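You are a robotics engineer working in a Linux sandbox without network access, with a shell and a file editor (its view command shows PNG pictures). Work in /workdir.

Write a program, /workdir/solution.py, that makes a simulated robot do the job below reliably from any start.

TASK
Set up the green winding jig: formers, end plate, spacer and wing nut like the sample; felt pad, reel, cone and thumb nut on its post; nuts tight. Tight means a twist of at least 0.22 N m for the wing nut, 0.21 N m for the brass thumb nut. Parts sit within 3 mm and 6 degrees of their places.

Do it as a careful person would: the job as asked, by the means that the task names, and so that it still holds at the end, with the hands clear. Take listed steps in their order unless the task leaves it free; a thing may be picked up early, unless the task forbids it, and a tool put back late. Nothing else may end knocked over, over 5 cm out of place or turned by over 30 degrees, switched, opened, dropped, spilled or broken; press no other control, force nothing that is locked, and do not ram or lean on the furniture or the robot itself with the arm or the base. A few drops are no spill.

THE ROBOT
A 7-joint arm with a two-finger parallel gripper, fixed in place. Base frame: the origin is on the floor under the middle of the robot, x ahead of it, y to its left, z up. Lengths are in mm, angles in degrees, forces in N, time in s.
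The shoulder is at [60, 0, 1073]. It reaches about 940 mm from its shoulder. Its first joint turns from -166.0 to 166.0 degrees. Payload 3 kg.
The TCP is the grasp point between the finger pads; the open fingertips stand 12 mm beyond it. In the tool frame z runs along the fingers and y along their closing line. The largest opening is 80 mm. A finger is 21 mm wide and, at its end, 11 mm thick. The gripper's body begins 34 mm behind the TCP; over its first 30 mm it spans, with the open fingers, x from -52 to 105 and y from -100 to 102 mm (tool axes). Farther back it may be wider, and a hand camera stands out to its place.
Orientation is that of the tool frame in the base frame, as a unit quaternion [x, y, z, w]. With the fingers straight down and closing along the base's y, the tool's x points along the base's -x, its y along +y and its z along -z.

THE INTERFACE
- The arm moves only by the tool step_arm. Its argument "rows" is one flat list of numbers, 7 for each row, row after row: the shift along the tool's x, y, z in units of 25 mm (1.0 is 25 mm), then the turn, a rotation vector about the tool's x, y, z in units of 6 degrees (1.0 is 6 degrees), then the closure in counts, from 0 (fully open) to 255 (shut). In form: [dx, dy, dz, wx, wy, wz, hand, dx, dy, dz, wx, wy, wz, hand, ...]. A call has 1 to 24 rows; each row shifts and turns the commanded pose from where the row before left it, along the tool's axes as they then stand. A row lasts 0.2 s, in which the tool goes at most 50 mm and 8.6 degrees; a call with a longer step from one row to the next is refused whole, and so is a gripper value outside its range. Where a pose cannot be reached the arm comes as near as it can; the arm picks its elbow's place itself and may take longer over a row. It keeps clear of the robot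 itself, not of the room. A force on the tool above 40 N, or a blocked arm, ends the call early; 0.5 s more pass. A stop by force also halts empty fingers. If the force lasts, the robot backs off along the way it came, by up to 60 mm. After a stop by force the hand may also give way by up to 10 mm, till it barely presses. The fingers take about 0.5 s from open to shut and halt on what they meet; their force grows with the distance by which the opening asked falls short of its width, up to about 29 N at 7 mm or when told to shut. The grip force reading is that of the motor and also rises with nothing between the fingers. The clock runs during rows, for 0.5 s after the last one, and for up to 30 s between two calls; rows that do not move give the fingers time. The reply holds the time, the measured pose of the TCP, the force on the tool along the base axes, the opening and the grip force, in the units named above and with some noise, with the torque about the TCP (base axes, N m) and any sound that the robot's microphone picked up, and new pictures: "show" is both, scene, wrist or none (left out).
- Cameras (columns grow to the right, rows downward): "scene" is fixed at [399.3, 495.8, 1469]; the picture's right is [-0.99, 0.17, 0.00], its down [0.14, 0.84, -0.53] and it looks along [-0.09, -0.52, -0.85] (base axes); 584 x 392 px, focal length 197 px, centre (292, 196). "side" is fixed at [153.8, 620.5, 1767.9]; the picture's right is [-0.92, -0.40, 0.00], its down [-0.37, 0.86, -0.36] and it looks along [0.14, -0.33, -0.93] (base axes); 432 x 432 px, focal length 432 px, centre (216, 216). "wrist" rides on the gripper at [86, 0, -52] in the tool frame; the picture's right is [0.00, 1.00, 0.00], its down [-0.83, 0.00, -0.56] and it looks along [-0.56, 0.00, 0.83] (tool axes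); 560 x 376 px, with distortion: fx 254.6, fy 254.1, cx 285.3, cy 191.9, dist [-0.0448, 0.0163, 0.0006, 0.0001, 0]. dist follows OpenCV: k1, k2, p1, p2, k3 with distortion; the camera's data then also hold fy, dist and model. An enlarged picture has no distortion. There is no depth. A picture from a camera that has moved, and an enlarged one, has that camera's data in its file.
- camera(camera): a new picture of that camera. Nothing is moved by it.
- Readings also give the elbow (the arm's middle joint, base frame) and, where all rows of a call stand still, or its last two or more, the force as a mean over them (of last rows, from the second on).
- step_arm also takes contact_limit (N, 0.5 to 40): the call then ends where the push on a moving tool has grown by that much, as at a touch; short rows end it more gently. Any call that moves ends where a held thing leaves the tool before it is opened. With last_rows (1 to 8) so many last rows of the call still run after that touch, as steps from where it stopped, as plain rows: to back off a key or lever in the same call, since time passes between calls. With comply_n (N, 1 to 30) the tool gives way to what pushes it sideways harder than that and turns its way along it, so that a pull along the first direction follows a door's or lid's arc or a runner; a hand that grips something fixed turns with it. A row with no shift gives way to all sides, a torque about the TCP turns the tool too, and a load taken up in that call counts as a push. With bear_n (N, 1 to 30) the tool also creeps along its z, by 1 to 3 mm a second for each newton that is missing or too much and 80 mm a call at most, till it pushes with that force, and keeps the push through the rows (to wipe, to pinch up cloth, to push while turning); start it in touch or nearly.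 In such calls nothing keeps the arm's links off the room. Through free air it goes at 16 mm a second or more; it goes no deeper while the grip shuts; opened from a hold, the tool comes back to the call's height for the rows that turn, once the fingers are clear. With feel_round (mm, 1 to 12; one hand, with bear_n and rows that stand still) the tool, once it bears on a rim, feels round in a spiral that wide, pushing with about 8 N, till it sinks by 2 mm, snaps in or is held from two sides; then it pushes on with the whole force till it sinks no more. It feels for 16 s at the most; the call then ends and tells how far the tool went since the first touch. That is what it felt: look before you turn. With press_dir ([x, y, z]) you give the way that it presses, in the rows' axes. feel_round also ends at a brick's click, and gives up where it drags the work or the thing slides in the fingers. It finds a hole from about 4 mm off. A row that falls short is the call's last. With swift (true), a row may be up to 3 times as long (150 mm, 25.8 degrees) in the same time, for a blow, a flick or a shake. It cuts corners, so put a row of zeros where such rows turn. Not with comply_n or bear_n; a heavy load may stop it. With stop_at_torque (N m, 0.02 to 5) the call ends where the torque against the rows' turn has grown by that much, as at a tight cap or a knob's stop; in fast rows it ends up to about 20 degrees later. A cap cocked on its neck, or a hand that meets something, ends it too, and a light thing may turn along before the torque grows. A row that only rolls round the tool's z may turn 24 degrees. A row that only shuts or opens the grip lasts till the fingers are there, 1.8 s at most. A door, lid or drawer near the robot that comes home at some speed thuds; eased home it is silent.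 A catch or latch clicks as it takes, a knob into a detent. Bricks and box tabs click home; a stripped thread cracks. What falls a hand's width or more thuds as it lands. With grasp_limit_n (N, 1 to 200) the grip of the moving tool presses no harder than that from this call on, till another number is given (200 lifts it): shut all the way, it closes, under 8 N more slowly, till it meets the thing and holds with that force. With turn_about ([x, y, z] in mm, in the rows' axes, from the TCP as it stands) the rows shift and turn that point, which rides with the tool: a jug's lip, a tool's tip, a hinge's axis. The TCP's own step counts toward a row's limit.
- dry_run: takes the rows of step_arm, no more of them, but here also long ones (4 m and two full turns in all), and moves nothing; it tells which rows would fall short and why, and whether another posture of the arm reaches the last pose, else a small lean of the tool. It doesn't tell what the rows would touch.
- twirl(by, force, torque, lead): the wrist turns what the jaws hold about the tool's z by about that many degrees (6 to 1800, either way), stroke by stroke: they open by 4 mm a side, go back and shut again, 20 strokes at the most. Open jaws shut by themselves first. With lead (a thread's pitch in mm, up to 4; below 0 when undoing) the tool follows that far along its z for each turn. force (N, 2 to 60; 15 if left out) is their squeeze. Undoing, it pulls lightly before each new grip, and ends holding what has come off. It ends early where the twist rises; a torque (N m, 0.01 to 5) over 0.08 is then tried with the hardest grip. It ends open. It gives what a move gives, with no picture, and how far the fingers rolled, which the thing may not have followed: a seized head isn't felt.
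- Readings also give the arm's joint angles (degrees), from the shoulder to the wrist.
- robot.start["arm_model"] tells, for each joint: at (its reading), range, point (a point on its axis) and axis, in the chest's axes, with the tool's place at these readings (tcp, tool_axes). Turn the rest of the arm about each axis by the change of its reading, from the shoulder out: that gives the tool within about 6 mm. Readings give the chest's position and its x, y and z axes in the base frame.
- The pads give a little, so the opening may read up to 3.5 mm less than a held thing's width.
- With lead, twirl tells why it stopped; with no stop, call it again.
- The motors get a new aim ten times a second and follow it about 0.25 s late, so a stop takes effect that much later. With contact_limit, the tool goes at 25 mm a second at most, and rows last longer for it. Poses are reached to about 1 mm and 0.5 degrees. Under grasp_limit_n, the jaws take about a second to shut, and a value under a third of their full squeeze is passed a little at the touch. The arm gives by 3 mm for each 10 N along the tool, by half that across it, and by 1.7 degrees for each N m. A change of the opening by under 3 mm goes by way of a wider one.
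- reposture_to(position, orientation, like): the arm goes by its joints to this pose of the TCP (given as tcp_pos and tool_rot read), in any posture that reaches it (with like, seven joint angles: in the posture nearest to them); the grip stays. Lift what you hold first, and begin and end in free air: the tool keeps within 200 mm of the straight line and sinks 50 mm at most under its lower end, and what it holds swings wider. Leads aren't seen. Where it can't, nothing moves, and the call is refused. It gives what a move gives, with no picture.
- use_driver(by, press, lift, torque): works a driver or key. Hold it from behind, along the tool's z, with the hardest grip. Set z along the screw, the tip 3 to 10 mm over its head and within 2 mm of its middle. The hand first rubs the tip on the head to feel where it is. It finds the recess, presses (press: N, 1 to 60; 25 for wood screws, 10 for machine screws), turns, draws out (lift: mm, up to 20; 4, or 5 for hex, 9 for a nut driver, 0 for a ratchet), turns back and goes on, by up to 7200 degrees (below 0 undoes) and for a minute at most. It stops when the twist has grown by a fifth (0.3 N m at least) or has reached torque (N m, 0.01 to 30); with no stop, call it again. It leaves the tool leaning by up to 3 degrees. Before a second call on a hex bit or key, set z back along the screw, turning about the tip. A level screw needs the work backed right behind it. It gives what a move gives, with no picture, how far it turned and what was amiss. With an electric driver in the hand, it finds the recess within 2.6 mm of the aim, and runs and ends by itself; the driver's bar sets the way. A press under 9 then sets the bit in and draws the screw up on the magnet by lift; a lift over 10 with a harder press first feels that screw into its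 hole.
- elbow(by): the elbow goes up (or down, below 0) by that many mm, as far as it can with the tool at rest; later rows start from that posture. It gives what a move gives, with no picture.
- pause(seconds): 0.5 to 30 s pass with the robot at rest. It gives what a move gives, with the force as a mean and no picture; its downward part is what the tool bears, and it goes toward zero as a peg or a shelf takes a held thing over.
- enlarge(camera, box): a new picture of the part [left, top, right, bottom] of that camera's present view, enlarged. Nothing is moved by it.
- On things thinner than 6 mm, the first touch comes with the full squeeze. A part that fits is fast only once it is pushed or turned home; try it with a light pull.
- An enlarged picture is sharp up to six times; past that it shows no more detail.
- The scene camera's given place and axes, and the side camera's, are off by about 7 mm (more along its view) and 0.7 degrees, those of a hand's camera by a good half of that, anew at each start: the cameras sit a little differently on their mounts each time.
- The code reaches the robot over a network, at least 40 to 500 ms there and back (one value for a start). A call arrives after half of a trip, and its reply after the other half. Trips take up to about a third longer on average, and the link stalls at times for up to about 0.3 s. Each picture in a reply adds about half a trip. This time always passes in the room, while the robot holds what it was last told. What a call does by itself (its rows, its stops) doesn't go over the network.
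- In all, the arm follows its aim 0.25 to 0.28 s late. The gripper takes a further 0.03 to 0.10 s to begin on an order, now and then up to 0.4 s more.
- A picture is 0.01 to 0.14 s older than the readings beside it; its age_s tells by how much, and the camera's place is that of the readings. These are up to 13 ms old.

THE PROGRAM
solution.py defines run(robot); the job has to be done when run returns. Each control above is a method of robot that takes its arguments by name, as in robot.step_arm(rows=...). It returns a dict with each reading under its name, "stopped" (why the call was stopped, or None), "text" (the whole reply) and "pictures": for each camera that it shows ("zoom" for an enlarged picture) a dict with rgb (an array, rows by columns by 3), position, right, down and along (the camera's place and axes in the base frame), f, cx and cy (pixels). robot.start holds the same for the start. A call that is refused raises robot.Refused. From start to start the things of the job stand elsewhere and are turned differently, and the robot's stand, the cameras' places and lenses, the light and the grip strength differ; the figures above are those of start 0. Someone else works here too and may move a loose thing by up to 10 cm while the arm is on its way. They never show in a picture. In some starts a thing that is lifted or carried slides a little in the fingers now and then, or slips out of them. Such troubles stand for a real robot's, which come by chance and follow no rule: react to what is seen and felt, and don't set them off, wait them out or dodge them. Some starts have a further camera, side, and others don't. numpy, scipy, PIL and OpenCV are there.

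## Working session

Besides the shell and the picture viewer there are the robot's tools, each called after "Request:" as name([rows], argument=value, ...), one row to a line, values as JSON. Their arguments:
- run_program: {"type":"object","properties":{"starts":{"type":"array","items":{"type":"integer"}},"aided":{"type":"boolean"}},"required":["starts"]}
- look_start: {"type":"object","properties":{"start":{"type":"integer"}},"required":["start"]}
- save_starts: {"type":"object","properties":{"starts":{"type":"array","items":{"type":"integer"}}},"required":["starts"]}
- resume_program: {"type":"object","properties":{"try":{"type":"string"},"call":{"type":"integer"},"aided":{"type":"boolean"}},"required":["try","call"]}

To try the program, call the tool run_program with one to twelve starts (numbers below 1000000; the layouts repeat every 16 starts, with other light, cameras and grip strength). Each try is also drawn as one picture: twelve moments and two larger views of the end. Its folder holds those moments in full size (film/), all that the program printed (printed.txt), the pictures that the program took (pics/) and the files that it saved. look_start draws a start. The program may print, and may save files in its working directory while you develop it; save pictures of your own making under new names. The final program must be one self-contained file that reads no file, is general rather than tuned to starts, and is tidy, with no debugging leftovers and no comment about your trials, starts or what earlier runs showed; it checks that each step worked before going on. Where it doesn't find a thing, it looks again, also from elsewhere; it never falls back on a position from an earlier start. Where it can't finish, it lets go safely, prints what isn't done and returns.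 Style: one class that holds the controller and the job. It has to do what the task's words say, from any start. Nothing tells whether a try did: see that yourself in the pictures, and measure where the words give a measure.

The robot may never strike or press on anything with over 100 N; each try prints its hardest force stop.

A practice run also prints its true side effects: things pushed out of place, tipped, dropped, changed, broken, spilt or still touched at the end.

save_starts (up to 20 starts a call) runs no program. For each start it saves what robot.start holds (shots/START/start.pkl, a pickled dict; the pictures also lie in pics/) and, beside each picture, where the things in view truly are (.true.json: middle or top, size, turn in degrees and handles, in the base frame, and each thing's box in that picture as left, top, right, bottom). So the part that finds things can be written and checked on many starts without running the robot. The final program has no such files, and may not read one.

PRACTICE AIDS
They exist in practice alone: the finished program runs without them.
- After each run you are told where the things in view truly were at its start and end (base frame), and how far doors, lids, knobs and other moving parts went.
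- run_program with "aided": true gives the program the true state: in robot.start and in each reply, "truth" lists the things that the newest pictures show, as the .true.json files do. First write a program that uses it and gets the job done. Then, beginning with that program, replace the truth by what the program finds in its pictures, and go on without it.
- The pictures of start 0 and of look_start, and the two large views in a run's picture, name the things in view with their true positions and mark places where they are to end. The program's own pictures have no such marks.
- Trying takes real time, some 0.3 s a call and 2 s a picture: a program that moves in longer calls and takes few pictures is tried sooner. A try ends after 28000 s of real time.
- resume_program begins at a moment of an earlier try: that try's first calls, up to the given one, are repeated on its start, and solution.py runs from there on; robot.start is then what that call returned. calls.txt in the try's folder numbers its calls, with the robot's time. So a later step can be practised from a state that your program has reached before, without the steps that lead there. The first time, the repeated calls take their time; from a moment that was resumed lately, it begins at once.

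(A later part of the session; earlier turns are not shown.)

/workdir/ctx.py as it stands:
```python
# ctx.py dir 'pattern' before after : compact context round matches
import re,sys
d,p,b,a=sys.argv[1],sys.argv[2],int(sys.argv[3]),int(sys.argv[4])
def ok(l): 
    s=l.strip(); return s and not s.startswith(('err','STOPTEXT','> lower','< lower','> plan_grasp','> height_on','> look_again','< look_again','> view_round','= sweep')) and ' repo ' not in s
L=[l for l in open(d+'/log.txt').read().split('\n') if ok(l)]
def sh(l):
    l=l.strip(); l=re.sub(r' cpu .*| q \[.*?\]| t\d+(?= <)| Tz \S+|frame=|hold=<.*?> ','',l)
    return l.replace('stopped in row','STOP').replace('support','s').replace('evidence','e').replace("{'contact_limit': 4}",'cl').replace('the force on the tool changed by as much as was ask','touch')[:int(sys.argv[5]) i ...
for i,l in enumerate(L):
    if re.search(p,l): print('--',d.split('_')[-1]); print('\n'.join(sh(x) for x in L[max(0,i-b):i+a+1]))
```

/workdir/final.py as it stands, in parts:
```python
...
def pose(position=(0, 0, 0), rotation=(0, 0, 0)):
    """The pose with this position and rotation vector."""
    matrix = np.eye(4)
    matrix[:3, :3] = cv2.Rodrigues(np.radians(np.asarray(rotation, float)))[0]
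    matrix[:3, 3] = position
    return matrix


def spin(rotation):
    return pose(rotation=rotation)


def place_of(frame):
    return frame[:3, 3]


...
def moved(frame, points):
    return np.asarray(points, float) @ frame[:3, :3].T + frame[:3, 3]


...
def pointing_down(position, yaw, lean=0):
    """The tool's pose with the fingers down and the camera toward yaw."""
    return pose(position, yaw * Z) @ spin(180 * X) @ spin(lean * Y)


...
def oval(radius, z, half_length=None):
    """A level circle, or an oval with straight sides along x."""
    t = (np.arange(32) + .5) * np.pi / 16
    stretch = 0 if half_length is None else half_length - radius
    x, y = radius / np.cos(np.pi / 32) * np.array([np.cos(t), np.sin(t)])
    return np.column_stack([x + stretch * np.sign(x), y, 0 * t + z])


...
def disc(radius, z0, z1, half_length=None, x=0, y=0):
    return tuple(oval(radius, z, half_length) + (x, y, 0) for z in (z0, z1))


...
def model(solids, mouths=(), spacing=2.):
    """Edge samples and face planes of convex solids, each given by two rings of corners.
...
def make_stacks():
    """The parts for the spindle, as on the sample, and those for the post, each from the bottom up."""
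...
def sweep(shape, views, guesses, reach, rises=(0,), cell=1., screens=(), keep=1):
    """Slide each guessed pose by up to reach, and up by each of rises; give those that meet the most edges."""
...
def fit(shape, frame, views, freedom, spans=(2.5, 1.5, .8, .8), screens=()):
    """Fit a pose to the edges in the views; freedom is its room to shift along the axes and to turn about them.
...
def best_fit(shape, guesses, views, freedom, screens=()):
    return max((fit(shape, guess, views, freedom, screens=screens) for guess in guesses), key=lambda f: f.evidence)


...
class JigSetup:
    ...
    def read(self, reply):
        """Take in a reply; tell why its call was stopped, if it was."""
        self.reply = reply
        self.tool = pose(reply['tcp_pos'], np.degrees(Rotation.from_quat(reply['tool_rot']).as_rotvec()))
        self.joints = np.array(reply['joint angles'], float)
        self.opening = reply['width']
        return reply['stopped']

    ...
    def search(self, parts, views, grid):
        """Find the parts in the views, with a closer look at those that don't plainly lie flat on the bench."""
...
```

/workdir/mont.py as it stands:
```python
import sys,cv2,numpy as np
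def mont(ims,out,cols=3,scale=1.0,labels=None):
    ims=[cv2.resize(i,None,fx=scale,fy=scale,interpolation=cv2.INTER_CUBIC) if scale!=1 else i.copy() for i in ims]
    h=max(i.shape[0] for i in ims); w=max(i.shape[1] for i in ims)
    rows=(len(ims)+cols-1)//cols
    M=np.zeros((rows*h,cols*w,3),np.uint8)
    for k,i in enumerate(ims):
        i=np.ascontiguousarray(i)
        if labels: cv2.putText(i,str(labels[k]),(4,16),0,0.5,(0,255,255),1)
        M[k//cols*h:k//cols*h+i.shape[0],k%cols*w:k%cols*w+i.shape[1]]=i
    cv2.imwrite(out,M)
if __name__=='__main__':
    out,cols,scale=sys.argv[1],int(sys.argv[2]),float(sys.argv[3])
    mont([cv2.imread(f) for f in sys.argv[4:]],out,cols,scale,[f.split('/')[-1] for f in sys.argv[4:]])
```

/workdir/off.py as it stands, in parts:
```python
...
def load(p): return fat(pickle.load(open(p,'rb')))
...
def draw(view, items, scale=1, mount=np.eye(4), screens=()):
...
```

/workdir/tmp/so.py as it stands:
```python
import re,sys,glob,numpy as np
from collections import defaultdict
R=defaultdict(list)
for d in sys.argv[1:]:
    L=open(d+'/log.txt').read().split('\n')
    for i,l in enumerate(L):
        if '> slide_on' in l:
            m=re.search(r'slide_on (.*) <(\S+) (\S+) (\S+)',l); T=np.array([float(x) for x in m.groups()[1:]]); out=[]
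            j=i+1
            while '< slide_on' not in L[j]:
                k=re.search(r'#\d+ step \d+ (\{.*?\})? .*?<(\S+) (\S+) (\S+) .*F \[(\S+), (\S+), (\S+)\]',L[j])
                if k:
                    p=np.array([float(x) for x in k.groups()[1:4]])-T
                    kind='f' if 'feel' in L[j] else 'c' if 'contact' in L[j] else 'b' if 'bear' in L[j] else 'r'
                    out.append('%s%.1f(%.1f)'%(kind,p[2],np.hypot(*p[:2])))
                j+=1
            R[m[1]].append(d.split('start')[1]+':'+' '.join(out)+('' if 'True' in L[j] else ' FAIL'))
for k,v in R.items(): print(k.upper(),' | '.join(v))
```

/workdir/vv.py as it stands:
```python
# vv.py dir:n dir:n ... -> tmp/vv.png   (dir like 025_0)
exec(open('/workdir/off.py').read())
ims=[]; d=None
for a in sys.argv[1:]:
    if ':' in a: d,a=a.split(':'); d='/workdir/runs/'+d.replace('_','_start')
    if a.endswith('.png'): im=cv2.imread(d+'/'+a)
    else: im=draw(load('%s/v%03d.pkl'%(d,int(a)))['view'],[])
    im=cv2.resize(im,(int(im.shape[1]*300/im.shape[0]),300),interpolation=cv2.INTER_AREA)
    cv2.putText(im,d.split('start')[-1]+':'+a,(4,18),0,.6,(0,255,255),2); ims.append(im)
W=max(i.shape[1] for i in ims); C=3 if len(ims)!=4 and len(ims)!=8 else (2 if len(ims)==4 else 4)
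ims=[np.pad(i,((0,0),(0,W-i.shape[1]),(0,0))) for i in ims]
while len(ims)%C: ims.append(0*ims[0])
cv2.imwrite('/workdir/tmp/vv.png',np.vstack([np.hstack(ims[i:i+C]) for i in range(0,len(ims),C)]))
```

View /workdir/tmp/vv.png

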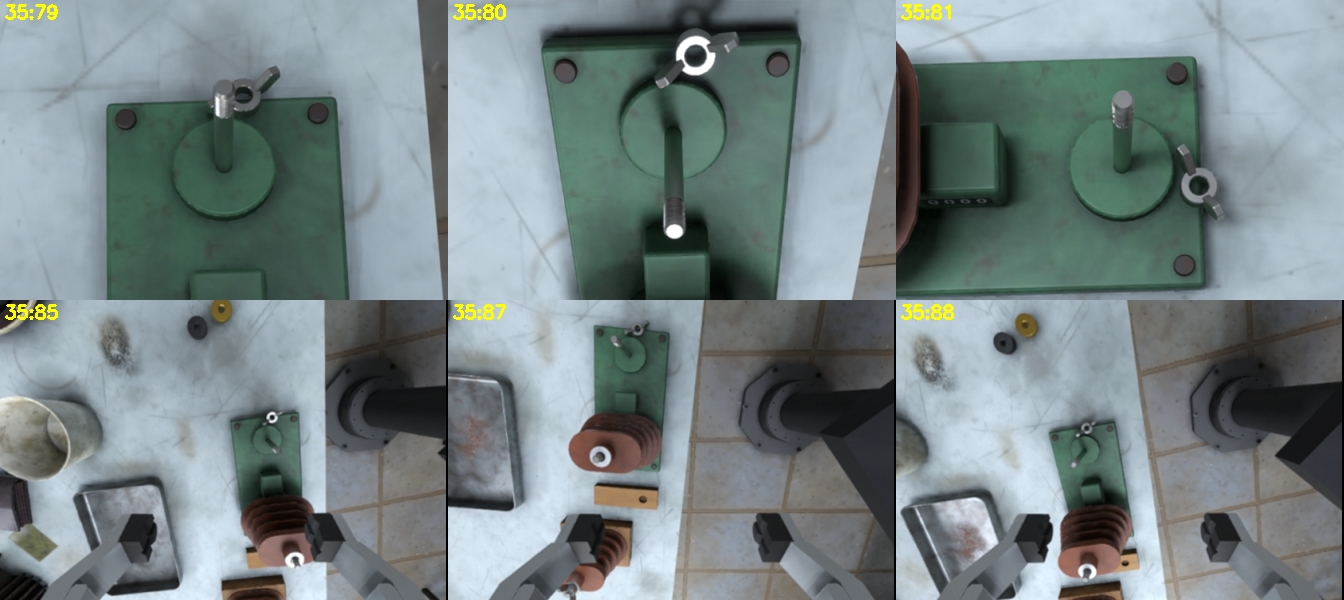

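```bash
cd /workdir && python3 tmp/so.py runs/030_start* | grep -E 'FELT|CONE|REEL|NUT'; python3 ctx.py runs/030_start39 '< grip_nut False' 7 0; python3 ctx.py runs/030_start35 '< grip_nut False' 7 0;  python3 ctx.py runs/030_start39 '< measure_hold False' 10 0; python3 ctx.py runs/030_start44 '< put_on_pin False' 14 0 | head -16; python3 ctx.py runs/030_start43 '> install felt' 0 150 | grep -v '= fit\|^#.* step [1-9] *<' | head -60
```

```text
WING NUT 33:c2.7(1.9) c2.7(1.6) f-1.1(2.1) b-1.7(3.7) | 37:c3.1(0.4) c1.0(0.8) b-0.2(0.7) | 38:c0.2(0.4) b-0.5(1.0) | 39:c3.7(0.9) c3.1(0.4) f-0.1(0.8) b-0.6(1.1) | 40:c0.4(0.7) b-0.3(3.9) | 43:c3.5(0.4) c3.3(0.2) f0.2(0.8) b-0.8(2.3) | 44:c0.7(0.9) b0.0(2.3)
FELT PAD 33:c43.4(1.3) c43.5(1.4) f-1.1(0.2) r0.1(0.3) | 35:c47.1(0.5) c46.9(0.5) f40.2(3.2) f21.5(3.6) f-1.4(3.5) r-1.1(3.4) | 37:c45.1(0.4) c44.5(0.5) f-1.7(3.3) r-0.7(2.4) | 38:c45.5(0.4) c45.5(0.4) f-1.7(3.0) r-1.1(2.5) | 39:c45.8(0.8) c45.7(0.8) f-1.2(2.5) r-0.6(2.3) | 40:c45.2(0.3) c45.2(0.3) f-1.8(3.1) r-1.3(2.4) | 43:c45.9(0.4) c45.8(0.4) f39.8(3.7) f-2.0(11.8) r-1.2(3.8) | 43:c45.7(1.1) c45.5(1.0) f-1.4(2.6) r-1.1(2.2) | 44:c48.4(1.3) c48.5(1.1) f-1.8(3.5) r-1.0(3.1)
REEL 33:c0.1(1.6) | 35:c0.0(0.3) | 37:c-0.3(0.4) | 38:c0.0(0.4) | 39:c0.2(0.7) | 40:c0.2(0.3) | 43:c0.2(1.5) | 44:c0.3(0.9)
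CONE 33:c29.3(1.4) c6.6(0.3) f0.8(0.7) r1.5(0.6) | 35:c28.4(0.9) c0.9(0.1) | 37:c27.9(0.3) c1.1(0.4) | 38:c0.1(0.0) | 39:c29.8(2.9) c29.9(2.5) f0.7(0.4) r1.5(0.5) | 40:c27.5(0.4) c4.3(0.3) f0.2(0.4) r1.2(0.1) | 43:c29.2(1.7) c28.7(0.8) f6.2(0.1) f5.2(0.8) FAIL | 43:c22.5(0.9) c14.9(0.2) f0.1(0.9) r0.8(0.4) | 44:c29.2(1.4) c28.8(0.7) f0.3(0.8) r1.3(0.8)
THUMB NUT 33:c-0.3(0.9) b-0.8(1.5) | 35:c0.2(0.9) b-0.4(1.2) | 37:c5.3(0.6) c5.3(0.7) f-0.2(1.7) b-1.0(2.6) | 38:c0.3(1.2) b-0.5(0.5) | 39:c3.5(1.3) c3.1(0.5) f-1.9(1.0) b-2.4(0.5) | 40:c0.5(0.5) b-0.7(1.9) | 43:c5.8(3.2) c5.9(1.7) f0.1(0.6) b-0.7(0.7) | 44:c3.6(1.3) c-0.4(0.6) b-0.8(2.0)
-- start39
> grip_nut thumb nut
< height_on_pin 1.52
#443 step 2  <530.4 -302.4 1004.3 y154.8 t0.0> F [-0.5, -0.2, -0.2] w 38.4 0.1
#445 step 1  <447.1 -387.2 1005.0 y-69.1 t0.0> F [-0.8, -0.1, 0.0] w 32.1 0.1
#446 step 3  <448.5 -386.2 893.4 y-69.1 t0.0> F [-0.4, 0.5, 0.6] w 32.1 0.0
#447 step 6 cl <448.4 -385.8 869.7 y-69.1 t0.2> F [-0.3, 0.8, 1.8] w 32.1 0.4 STOP 6: touche
#448 step 2 cl <448.5 -385.9 869.8 y-69.1 t0.2> F [0.0, 0.2, 1.0] w 32.1 0.0 STOP 2: touche
< grip_nut False
-- start35
> grip_nut thumb nut
< height_on_pin 1.53
#643 step 4  <493.0 411.0 1003.3 y-59.6 t0.1> F [-0.1, 0.3, -0.8] w 33.1 0.1
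#645 step 1  <492.9 412.6 1004.1 y20.9 t0.3> F [-0.1, -0.5, 0.1] w 33.1 0.1
#646 step 3  <492.7 413.4 894.0 y20.9 t0.3> F [-0.8, 0.9, -0.1] w 33.1 0.1
#647 step 7 cl <492.9 413.6 869.9 y20.9 t0.3> F [-1.0, -1.1, 0.7] w 33.1 0.1 STOP 7: touche
#648 step 2 cl <493.1 413.2 869.8 y20.9 t0.2> F [-0.2, 0.1, -1.1] w 33.1 0.1 STOP 2: touche
< grip_nut False
-- start39
> carry <522.0 -292.0 928.3 y-45.0 t0.0> array
#163 step 12  <520.9 -290.1 945.9 y-45.0 t0.2> F [0.8, 0.1, -1.3] w 47.2 22.2
< carry True
> measure_hold
= fit [view54] {<10.1 7.3 -19.3 y-180.0 t0.0> s=0.18 e=-49.33}
= fit [view54] {<13.8 0.0 -15.4 y-180.0 t0.0> s=0.23 e=-30.97}
= fit [view54] {<11.9 7.8 -17.8 y179.8 t3.1> s=0.20 e=-41.20}
= fit [view54] {<11.4 6.9 -20.1 y-179.6 t5.0> s=0.17 e=-49.34}
= fit [view54] {<17.3 7.0 -13.4 y179.9 t11.2> s=0.35 e=0.65}
= fit [view54] {<15.7 0.1 -12.7 y-179.6 t3.2> s=0.30 e=-14.65}
< measure_hold False
-- start44
> put_on_pin
> yaw_for_pin small former
< yaw_for_pin 270
> carry <-12.7 589.5 931.2 y90.1 t0.0> array
#108 step 20  <-14.0 589.2 951.0 y90.2 t0.0> F [0.7, 0.3, -0.5] w 38.9 27.4
< carry True
> measure_hold
= fit [view34] {<-9.4 1.0 -25.7 y-0.0 t0.0> s=0.29 e=-27.61}
= fit [view34] {<2.1 0.9 -14.7 y0.0 t0.0> s=0.29 e=-25.64}
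= fit [view34] {<-11.2 1.1 -24.9 y-0.4 t18.1> s=0.29 e=-26.84}
= fit [view34] {<2.8 1.6 -13.3 y-0.3 t7.2> s=0.49 e=60.77}
= fit [view34] {<0.4 1.2 -16.3 y-0.3 t19.7> s=0.47 e=49.13}
= fit [view34] {<1.5 0.8 -13.6 y0.2 t5.1> s=0.41 e=26.33}
< measure_hold True
< put_on_pin False
-- start43
> install felt pad
< height_on_pin None
> pick_up felt pad
< plan_grasp {tool=<554.7 164.5 773.5 y-150.2 t0.0> span=44.19 opening=58.19 cost=0.00}
#248 step 10 cl <554.3 164.6 773.8 y-150.2 t0.0> F [1.2, -1.0, -0.1] w 57.6 0.0
< pick_up True
> put_on_pin
> yaw_for_pin felt pad
< yaw_for_pin 80
> carry <175.4 447.3 873.0 y-69.9 t0.0> array
#250 step 20  <175.5 448.2 891.2 y-70.3 t0.3> F [0.3, -0.2, 0.7] w 42.3 19.8
< carry True
> measure_hold
< measure_hold True
> slide_on felt pad <176.4 442.9 822.5 y-69.9 t0.0>
#253 step 11 cl <176.6 442.5 868.4 y-69.8 t0.3> F [-0.5, -0.8, 3.1] w 42.3 20.2 STOP 3: touche
#254 step 10 cl <176.6 442.6 868.3 y-69.8 t0.3> F [0.2, 0.2, -0.1] w 42.3 19.5 STOP 2: touche
#255 step 4 {'bear_n': 8, 'feel_round': 3} <177.1 439.3 862.3 y-70.2 t0.3> F [-0.9, 0.2, 0.1] w 42.2 19.1 STOP 4: it sank and bears aga
#256 step 4 {'bear_n': 8, 'feel_round': 3} <173.8 431.4 820.5 y-69.8 t1.7> F [-0.2, 0.6, 0.3] w 41.9 18.6 STOP 4: it sank and bears aga
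< slide_on True
< put_on_pin True
> look_at_pin felt pad
< height_on_pin None
< look_at_pin None
> find felt pad
> examine_stacks felt pad [[felt pad reel cone thumb nut]]
> examine felt pad [175.4, 447.3, 780.0] reach=34
< view_round [view57 view58 view59]
= has_colour  True
< examine True
< examine_stacks None
< find True
< height_on_pin None
> pick_up felt pad
< plan_grasp {tool=<187.2 437.3 804.2 y81.3 t42.3> span=44.19 opening=58.19 cost=22.74}
#273 step 11 cl <187.1 437.9 803.7 y81.4 t42.3> F [-0.3, 0.4, 0.0] w 57.4 0.0
< pick_up True
> set_down
> free_spots felt pad
< free_spots array
> carry <433.0 194.4 785.7 y81.5 t40.0> array
#275 step 16  <431.7 193.0 833.5 y81.3 t39.7> F [0.4, 0.1, 0.2] w 42.9 19.6
< carry True
#277 step 10 cl <433.0 194.6 785.4 y81.4 t39.7> F [0.5, 0.6, 0.4] w 42.9 19.7
> examine felt pad [433.4, 196.9, 760.0]
< view_round [view61 view62 view63]
= has_colour  True
< examine True
< set_down None
< height_on_pin None
> pick_up felt pad
< plan_grasp {tool=<428.0 199.9 786.5 y-113.2 t42.3> span=44.96 opening=58.96 cost=8.31}
#291 step 10 cl <428.9 200.5 786.3 y-113.0 t42.3> F [0.7, -0.3, 0.3] w 58.9 0.1
< pick_up True
> set_down
> free_spots felt pad
< free_spots array
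> carry <432.4 193.5 776.3 y-113.0 t33.0> array
#293 step 12  <431.9 194.7 835.9 y-112.7 t32.9> F [0.1, -0.5, -0.1] w 42.9 20.2
```

```bash
cd /workdir && cat > tmp/mh.py <<'EOF'
# pin position minus slide_on target, in tool axes; and planned vs measured hold
exec(open('/workdir/off.py').read())
import re
from collections import defaultdict
R=defaultdict(list)
for d in sys.argv[1:]:
    L=open(d+'/log.txt').read().split('\n')
    for i,l in enumerate(L):
        if '> carry' in l:
            m=re.search(r'<(\S+) (\S+) (\S+) y(\S+)',l); C=np.array([float(x) for x in m.groups()]); first=True
        if '> slide_on' in l and first:
            first=False
            m=re.search(r'slide_on (.*) <(\S+) (\S+) (\S+) y(\S+) t(\S+)>',l); T=np.array([float(x) for x in m.groups()[1:]])
            dxy=moved(spin(-T[3]*Z),(*(T[:2]-C[:2]),0))
            j=i
            while '> measure_hold' not in L[j]: j-=1
            k=j
            while 'step' not in L[k] or k==j: k+=1
            z=float(re.search(r'<\S+ \S+ (\S+)',L[k])[1])
            f=[re.search(r'<(\S+) (\S+) (\S+)',x) for x in L[i:i+14] if 'feel_round' in x]
            ff=moved(spin(-T[3]*Z),(float(f[0][1])-T[0],float(f[0][2])-T[1],0))[:2] if f else None
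            R[m[1]].append('%s:(%.1f %.1f %.1f%s)%s'%(d.split('start')[1],*dxy[:2],z-C[2],' t%.0f'%T[4] if T[4]>.5 else '','' if ff is None else 'f(%.1f %.1f)'%tuple(ff)))
for k,v in R.items(): print(k.upper(),*v)
EOF
python3 tmp/mh.py runs/030_start* runs/025_start*
```

```text
LARGEST FORMER 33:(-0.6 0.3 -1.6) 35:(0.2 0.8 1.6) 37:(0.8 -0.8 1.3) 38:(-3.0 -0.5 0.5) 39:(-0.8 0.7 0.3) 40:(0.3 -1.0 1.0) 43:(0.6 0.2 -0.4)f(-1.4 0.1) 44:(-0.4 -0.9 -0.7)f(-0.5 0.0) 0:(0.9 -1.1 1.1)f(0.1 0.6) 10:(-0.4 0.3 -1.1)f(-0.2 -1.1) 14:(-1.0 -0.4 1.0)f(0.4 -0.1) 15:(-0.7 0.3 -0.3)f(-0.7 -0.4) 2:(0.3 -0.4 -0.4) 4:(0.9 -0.9 -2.3) 9:(-0.7 0.6 0.4)f(0.0 0.4)
LARGE FORMER 33:(-0.5 -1.6 -1.8)f(0.0 1.1) 35:(1.1 -0.8 -0.6)f(-0.3 -0.1) 37:(0.1 -0.5 0.3) 38:(0.1 -0.1 1.9)f(0.8 0.7) 39:(-1.2 0.4 -0.2) 40:(-0.6 -1.3 -0.9) 43:(0.0 0.4 -0.8)f(-0.3 -0.8) 44:(1.8 -1.0 -0.9) 0:(0.1 -0.8 -1.0)f(-0.4 0.6) 10:(0.6 -0.3 -0.1)f(-0.7 -0.8) 14:(1.0 0.1 1.1)f(0.2 -0.9) 15:(1.4 -0.1 -0.7)f(-0.9 0.1) 2:(0.8 0.3 0.9)f(0.3 -0.2) 4:(0.7 0.4 0.3)f(-0.9 0.2) 9:(1.2 0.8 1.1)f(0.3 0.3)
SMALL FORMER 33:(0.6 -1.4 0.2) 35:(1.2 0.9 -0.4)f(-0.3 -0.0) 37:(0.5 -0.6 -0.3) 38:(0.3 -0.3 -0.8) 39:(-2.1 0.1 -1.7) 40:(-0.8 -0.6 -1.0) 43:(0.1 0.5 -0.9) 44:(0.3 -1.3 0.6)f(0.1 0.6) 0:(-2.5 -0.6 -0.9 t6)f(0.7 0.0) 10:(2.5 0.8 -0.7) 14:(1.1 1.1 1.2)f(-0.4 0.2) 15:(0.3 -0.7 1.7) 2:(1.7 0.7 0.3)f(0.9 -0.7) 4:(1.3 -0.8 1.4)f(-0.4 0.1) 9:(0.0 0.6 -0.5)
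SMALLEST FORMER 33:(-1.4 0.8 -1.1)f(-0.8 0.3) 35:(0.3 1.1 0.4) 37:(0.6 -0.9 -0.2) 38:(-0.2 0.5 0.5)f(1.0 -0.0) 39:(0.6 0.3 -0.3) 40:(-0.1 -1.2 -0.6) 43:(1.1 -0.0 0.3) 44:(2.7 -1.6 -0.3 t1)f(-0.3 0.8) 0:(0.6 -0.7 1.0)f(0.1 0.4) 10:(0.9 0.1 2.3)f(-0.4 -1.1) 14:(-0.6 -0.3 1.2) 15:(1.6 -0.4 1.3)f(-1.5 -0.1) 2:(1.0 -0.1 0.7) 4:(0.4 -0.6 -1.1) 9:(0.7 0.6 0.4)f(0.1 0.4)
END PLATE 33:(-0.4 -1.6 -1.2)f(-0.2 0.8) 35:(-1.4 0.8 1.5 t5)f(0.7 -0.1) 37:(-0.8 -0.2 1.1) 38:(0.8 0.6 0.5) 39:(-0.4 0.5 -0.4) 40:(-1.8 -1.3 -2.7) 43:(0.9 -0.1 0.0) 44:(-0.9 -0.6 0.3) 0:(0.6 0.7 0.2)f(-1.1 -0.5) 10:(2.0 -0.1 1.8) 14:(-0.0 1.5 0.0 t1)f(-0.1 -0.6) 15:(1.1 -0.8 1.3)f(-1.9 0.5) 2:(0.7 -0.1 -0.5)f(0.7 0.4) 4:(1.4 0.3 0.7)f(-1.1 -0.0) 9:(1.3 0.5 0.3)
SPACER 33:(2.8 -0.3 -0.1)f(-1.5 0.6) 35:(1.2 1.2 -1.0)f(-1.2 -0.8) 37:(1.8 -0.6 -0.7)f(-1.8 0.2) 38:(1.5 0.5 1.4) 39:(1.0 -0.8 0.5)f(-1.6 0.9) 40:(0.4 -1.1 -0.2) 43:(1.0 -0.0 0.4)f(-0.2 -1.0) 44:(0.6 -0.5 0.4)f(-0.8 0.4) 0:(1.0 -0.8 -1.1) 10:(2.6 0.1 2.4)f(-2.4 -0.8) 14:(2.7 -0.8 0.2)f(-2.6 -0.3) 15:(1.7 -0.2 1.6)f(-1.6 0.3) 2:(0.9 -0.6 0.7)f(-1.2 -0.1) 4:(1.5 -1.3 -0.8)f(-1.2 0.8) 9:(1.1 -1.2 1.5)f(-1.3 0.1)
WING NUT 33:(1.5 -0.3 -0.7)f(-1.8 1.1) 37:(0.9 0.8 -0.9) 38:(-0.2 -0.6 -0.2) 39:(1.7 0.1 0.1)f(-0.2 -0.7) 40:(1.9 0.5 0.0) 43:(1.2 0.6 0.4)f(-0.1 -0.8) 44:(-1.2 -0.3 -1.1) 0:(1.7 -0.1 -1.0)f(-0.2 0.6) 10:(0.3 0.8 1.1)f(0.4 -0.0) 14:(0.6 0.7 0.4)f(1.0 0.3) 15:(0.8 -0.6 0.1) 2:(-0.7 0.1 -1.2)f(-0.5 0.0) 4:(1.9 0.1 -0.1)f(-0.2 0.7) 9:(0.6 -0.4 -0.7)f(-0.4 -0.4)
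FELT PAD 33:(-0.4 -0.6 -3.8)f(0.1 -0.2) 35:(5.1 0.4 6.8)f(-3.2 0.2) 37:(2.7 -0.5 1.0)f(-3.3 -0.0) 38:(4.2 -0.9 1.8)f(-3.0 -0.4) 39:(4.8 0.7 1.2)f(-2.5 -0.2) 40:(2.1 -0.6 2.3)f(-3.1 0.2) 43:(4.5 -0.6 1.9)f(3.6 -0.6) 43:(3.6 0.0 2.1)f(-2.6 -0.4) 44:(5.6 0.6 0.9)f(-3.4 0.4) 0:(4.2 0.1 2.1)f(-3.6 0.2) 10:(2.2 0.2 1.7)f(-2.8 0.0) 14:(2.7 1.2 0.9)f(-3.2 0.2) 15:(4.6 -0.3 2.3)f(-3.7 1.2) 2:(3.6 -0.8 1.6)f(-1.9 -0.2) 4:(1.3 -1.4 1.2 t2)f(-1.3 1.1) 9:(1.2 -1.1 1.0 t2)f(-2.0 -0.3)
REEL 33:(-1.2 -1.3 0.0) 35:(1.1 -0.5 1.7) 37:(-0.3 0.5 0.6) 38:(1.2 -0.8 0.2) 39:(0.3 0.6 -0.2) 40:(0.5 0.7 0.3) 43:(0.6 0.4 0.5) 44:(0.1 -0.0 -0.6) 0:(-0.3 -0.1 0.9)f(-0.8 -2.6) 10:(0.4 0.4 2.0) 14:(-1.6 0.5 -0.1) 15:(1.6 0.3 -0.8) 2:(0.4 -0.7 0.9) 4:(-0.5 -1.2 -1.5) 9:(1.9 -0.5 0.6)
CONE 33:(1.7 -1.6 -0.7)f(0.6 0.2) 35:(1.7 0.7 0.2) 37:(0.1 0.9 0.3) 38:(0.5 -0.8 0.2) 39:(-0.7 0.7 -0.2)f(0.0 -0.4) 40:(-0.4 0.6 -0.4)f(-0.0 -0.4) 43:(0.2 -0.3 0.3)f(-0.1 0.1) 44:(1.7 1.0 1.8)f(-0.8 -0.2) 0:(0.1 0.6 0.3)f(-0.3 -0.6) 0:(-0.2 0.5 -0.3)f(-0.3 -0.4) 10:(1.2 1.0 -1.7)f(-0.2 -0.7) 14:(-2.0 0.8 0.2)f(0.4 -0.9) 15:(-0.8 0.0 -0.7) 2:(-0.3 -0.5 0.5) 4:(0.1 -0.1 0.1)f(-0.4 -0.5) 9:(-0.1 -1.2 -0.8)
THUMB NUT 33:(-0.2 -0.3 2.1) 35:(1.1 -1.0 -1.9 t2) 37:(-1.7 0.6 -0.2 t2)f(1.7 0.3) 38:(-0.6 -0.5 -1.6 t2) 39:(1.1 0.0 0.7)f(-0.9 -0.4) 40:(-1.8 1.2 0.1 t2) 43:(-0.3 0.0 -1.4 t2)f(0.5 -0.4) 44:(-0.4 -1.0 -0.3 t2) 0:(1.6 0.5 1.2)f(-0.9 -0.3) 10:(2.7 1.3 2.3)f(-1.2 -0.3) 14:(-0.6 1.1 2.5 t2) 15:(-1.1 -0.5 -0.3 t2)f(0.7 0.9) 2:(1.0 -0.7 3.5)f(-0.9 0.3) 4:(1.4 0.1 0.6)f(-1.5 0.3) 9:(-0.1 -1.1 0.7 t2)f(-0.2 0.2)
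```

```bash
cd /workdir && cat > tmp/hold_cases.py <<'EOF'
exec(open('/workdir/off.py').read())
import re
cases=[]
for d in sorted(glob.glob('/workdir/runs/025_start*')+glob.glob('/workdir/runs/030_start*')):
    L=open(d+'/log.txt').read().split('\n')
    for i,l in enumerate(L):
        if '> pick_up' in l: name=l.split('pick_up')[1].strip()
        if '< look_again' in l:
            m=re.search(r'<(\S+) (\S+) (\S+) y(\S+) t(\S+)>',l); P=[float(x) for x in m.groups()]
        if '< pick_up True' in l:
            k=i
            while not L[k].strip().startswith('#'): k-=1
            m=re.search(r'<(\S+) (\S+) (\S+) y(\S+) t(\S+)>',L[k]); T=[float(x) for x in m.groups()]; first=True
        if '> measure_hold' in l and first:
            first=False
            k=i
            while '= fit' not in L[k]: k+=1
            v=int(re.search(r'view(\d+)',L[k])[1])
            if P[4]<.5 and T[4]<1:
                hold=inv(pointing_down(T[:3],T[3]))@pose(P[:3],P[3]*Z)
                cases.append((d,name,v,hold))
pickle.dump(cases,open('/workdir/tmp/hold_cases.pkl','wb')); print(len(cases))
EOF
python3 tmp/hold_cases.py; cat > tmp/hv.py <<'EOF'
exec(open('/workdir/off.py').read())
cases=pickle.load(open('/workdir/tmp/hold_cases.pkl','rb'))
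parts={p.name:p for s in make_stacks() for p in s}
ims=[]
up=spin(180*X)
for nm in ['felt pad','spacer','thumb nut']:
  for d,name,v,hold in [c for c in cases if c[1]==nm][7:10]:
    V=load('%s/v%03d.pkl'%(d,v)); view=V['view']; view.frame=up@inv(V['tool'])@view.frame
    f=fit(parts[name].shape,up@hold,[view],(5,5,5,.001,.001,.001))
    im=draw(view,[(parts[name].shape,up@hold,(0,255,0))])
    ims.append(cv2.resize(im,(440,330)))
cv2.imwrite('/workdir/tmp/vv.png',np.vstack([np.hstack(ims[i:i+3]) for i in (0,3,6)]))
EOF
python3 tmp/hv.py
```

```text
169
```

View /workdir/tmp/vv.png

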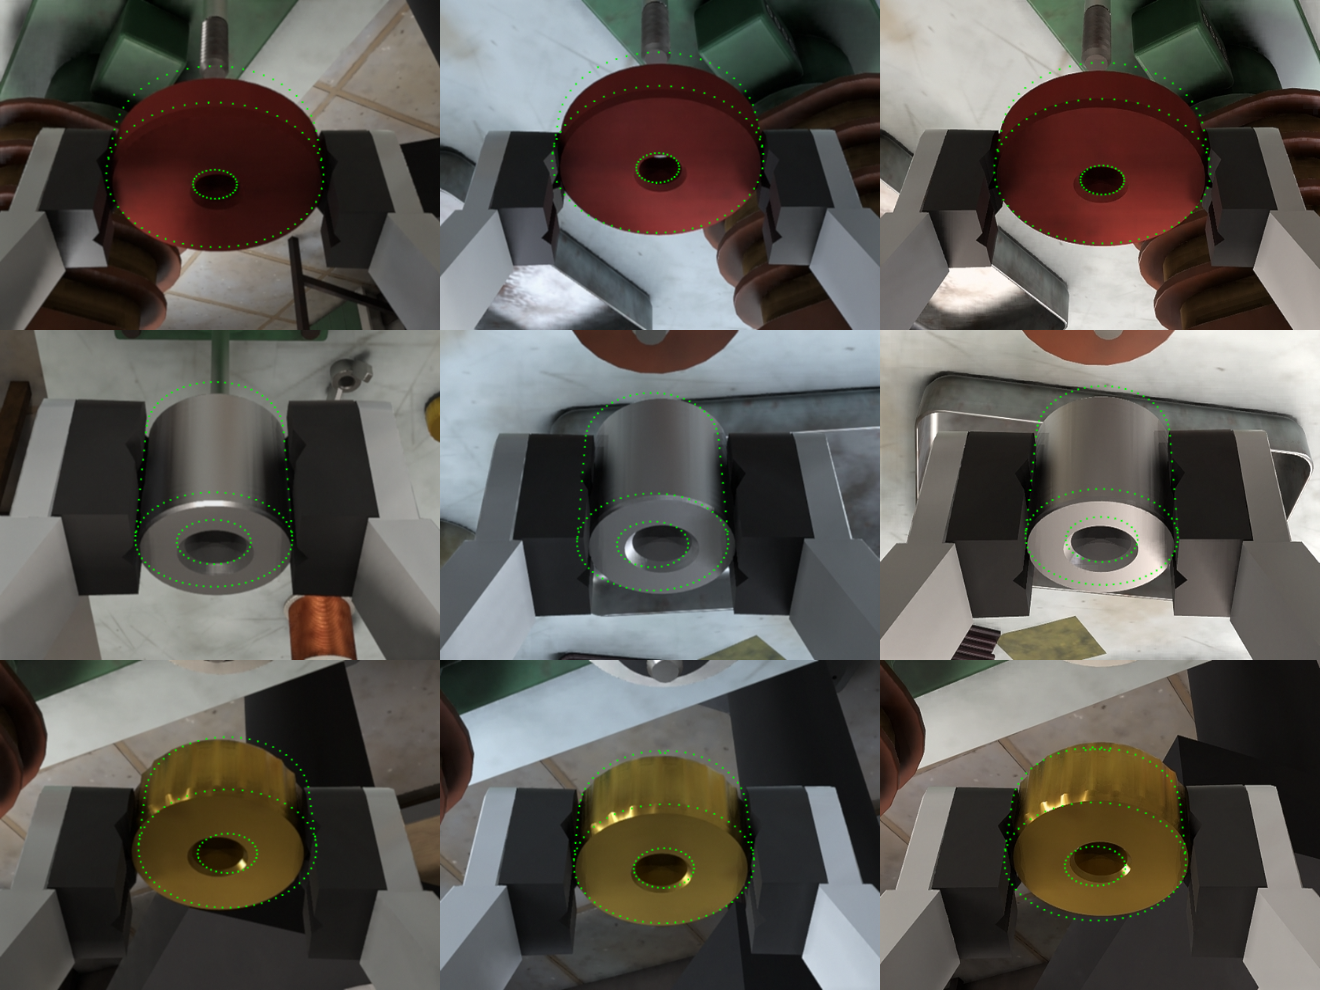

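```bash
cd /workdir && cat > tmp/hd.py <<'EOF'
exec(open('/workdir/off.py').read())
cases=pickle.load(open('/workdir/tmp/hold_cases.pkl','rb'))
up=spin(180*X)
def views(nm):
    out=[]
    for d,name,v,hold in cases:
        if name==nm:
            V=load('%s/v%03d.pkl'%(d,v)); view=V['view']; view.frame=up@inv(V['tool'])@view.frame; out.append((view,up@hold))
    return out
def test(label,shape,VS):
    o=[]
    for view,fr in VS:
        g=sweep(shape,[view],[fr],9,np.arange(-9,5.),cell=.6,keep=3)
        f=best_fit(shape,g+[fr],[view],(5,5,5,.001,.001,.001))
        o.append([*(place_of(f.frame)-place_of(fr)),f.support])
    o=np.array(o); print(label,'median',np.median(o,0).round(2),'mad',(1.5*np.median(np.abs(o-np.median(o,0)),0)).round(2))
def mk(solids,hole,face,sp): return model(solids,[(hole+face*Z,Z),(hole,-Z)],spacing=sp)
parts={p.name:p for s in make_stacks() for p in s}
if len(sys.argv)<2:
    for nm in parts: test(nm,parts[nm].shape,views(nm))
else:
    VS=views('felt pad')
    for r,h,z in [(21.6,4.5,8),(21.2,4.5,8),(21.2,5.3,8),(21.2,5.8,8),(21.6,5.5,8),(21,5.5,8),(21.2,5.5,7.5)]: test(('felt',r,h,z),mk([disc(r,0,z)],oval(h,0),z,2.5),VS)
    VS=views('spacer')
    for r,h,c in [(10.8,5.2,0),(10.6,5.2,0),(10.8,5.8,0),(11,5.8,.6),(10.8,5.8,.6),(10.8,5.5,.6),(10.8,6.2,.6)]:
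        so=[disc(r,0,16)] if not c else [disc(r,c,16-c)]
        test(('spacer',r,h,c),mk(so,oval(h,0),16,1.5),VS)
EOF
python3 tmp/hd.py & python3 tmp/hd.py 1 > tmp/o.txt; wait; cat tmp/o.txt
```

```text
largest former median [-0.01  0.33 -0.13  0.75] mad [0.34 0.99 0.39 0.03]
large former median [-0.38  0.1  -0.15  0.77] mad [0.68 0.55 0.49 0.02]
small former median [-0.17  0.08 -0.22  0.76] mad [1.19 1.28 0.42 0.04]
smallest former median [-0.47 -0.03 -0.38  0.81] mad [0.58 0.77 0.5  0.02]
end plate median [-0.57  0.14 -0.3   0.87] mad [0.91 0.95 0.67 0.06]
spacer median [-1.33  0.49 -0.4   0.89] mad [0.62 0.5  0.43 0.04]
wing nut median [-0.69 -0.27  0.2   0.84] mad [0.79 0.65 0.25 0.03]
felt pad median [-4.18  0.3  -1.56  0.78] mad [1.27 1.14 0.63 0.04]
reel median [-0.3  -0.18 -0.26  0.78] mad [0.92 0.52 0.33 0.02]
cone median [-0.03 -0.25  0.18  0.97] mad [0.51 0.67 0.31 0.02]
thumb nut median [-1.    0.28 -0.92  0.81] mad [0.85 1.26 0.49 0.02]
('felt', 21.6, 4.5, 8) median [-2.71  0.3  -0.55  0.8 ] mad [1.25 1.17 0.61 0.03]
('felt', 21.2, 4.5, 8) median [-1.21  0.28  0.5   0.81] mad [1.25 1.18 0.67 0.04]
('felt', 21.2, 5.3, 8) median [-1.19  0.3   0.58  0.89] mad [0.91 1.19 0.62 0.03]
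('felt', 21.2, 5.8, 8) median [-1.3   0.29  0.5   0.89] mad [0.89 1.19 0.59 0.03]
('felt', 21.6, 5.5, 8) median [-2.66  0.32 -0.43  0.88] mad [0.8  1.2  0.54 0.04]
('felt', 21, 5.5, 8) median [-0.5   0.3   1.07  0.9 ] mad [0.95 1.2  0.64 0.03]
('felt', 21.2, 5.5, 7.5) median [-0.62  0.33  1.42  0.83] mad [0.95 1.15 0.62 0.03]
('spacer', 10.8, 5.2, 0) median [-0.49  0.51  0.17  0.94] mad [0.57 0.59 0.38 0.02]
('spacer', 10.6, 5.2, 0) median [0.43 0.46 0.69 0.96] mad [0.38 0.57 0.4  0.02]
('spacer', 10.8, 5.8, 0) median [-0.99  0.42 -0.14  0.87] mad [0.74 0.59 0.42 0.02]
('spacer', 11, 5.8, 0.6) median [1.34 0.47 1.48 0.8 ] mad [0.38 0.64 0.52 0.05]
('spacer', 10.8, 5.8, 0.6) median [2.2  0.45 2.06 0.78] mad [0.52 0.64 0.36 0.05]
('spacer', 10.8, 5.5, 0.6) median [2.12 0.47 1.97 0.88] mad [0.52 0.58 0.36 0.05]
('spacer', 10.8, 6.2, 0.6) median [2.45 0.48 2.21 0.67] mad [0.7  0.63 0.5  0.05]
```

```bash
cd /workdir && cat > tmp/hd2.py <<'EOF'
import sys; sys.argv=['x']; exec(open('/workdir/tmp/hd.py').read().split('if len(sys.argv)')[0])
VS=views('thumb nut')
for r,h,z0,z in [(14.4,4.9,5,14.3),(14.4,4.9,5,14),(14.4,5.3,5,14),(14.2,5.1,5,14),(14.4,5.1,4.5,14),(14.4,5.1,5.5,14),(14.4,5.1,4,14),(14.2,5.1,4.5,14)]:
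    test(('thumb',r,h,z0,z),mk([disc(8.5,0,z0),disc(r,z0,z)],oval(h,0),z,1.5),VS)
EOF
python3 tmp/hd2.py; python3 vv.py 030_39:54 030_44:34 030_43:56 57 58 59
```

```text
('thumb', 14.4, 4.9, 5, 14.3) median [-0.08  0.26 -0.29  0.82] mad [1.04 1.12 0.42 0.02]
('thumb', 14.4, 4.9, 5, 14) median [0.75 0.25 0.48 0.8 ] mad [0.8  1.23 0.36 0.02]
('thumb', 14.4, 5.3, 5, 14) median [0.36 0.19 0.34 0.75] mad [0.94 1.28 0.37 0.02]
('thumb', 14.2, 5.1, 5, 14) median [1.62 0.2  0.97 0.78] mad [0.71 1.2  0.36 0.02]
('thumb', 14.4, 5.1, 4.5, 14) median [-0.91  0.23 -0.45  0.87] mad [0.9  1.29 0.37 0.02]
('thumb', 14.4, 5.1, 5.5, 14) median [2.16 0.19 1.1  0.76] mad [0.86 1.25 0.36 0.03]
('thumb', 14.4, 5.1, 4, 14) median [-1.95  0.23 -1.07  0.95] mad [0.76 1.23 0.39 0.02]
('thumb', 14.2, 5.1, 4.5, 14) median [-0.03  0.22  0.12  0.89] mad [0.7  1.18 0.38 0.02]
```

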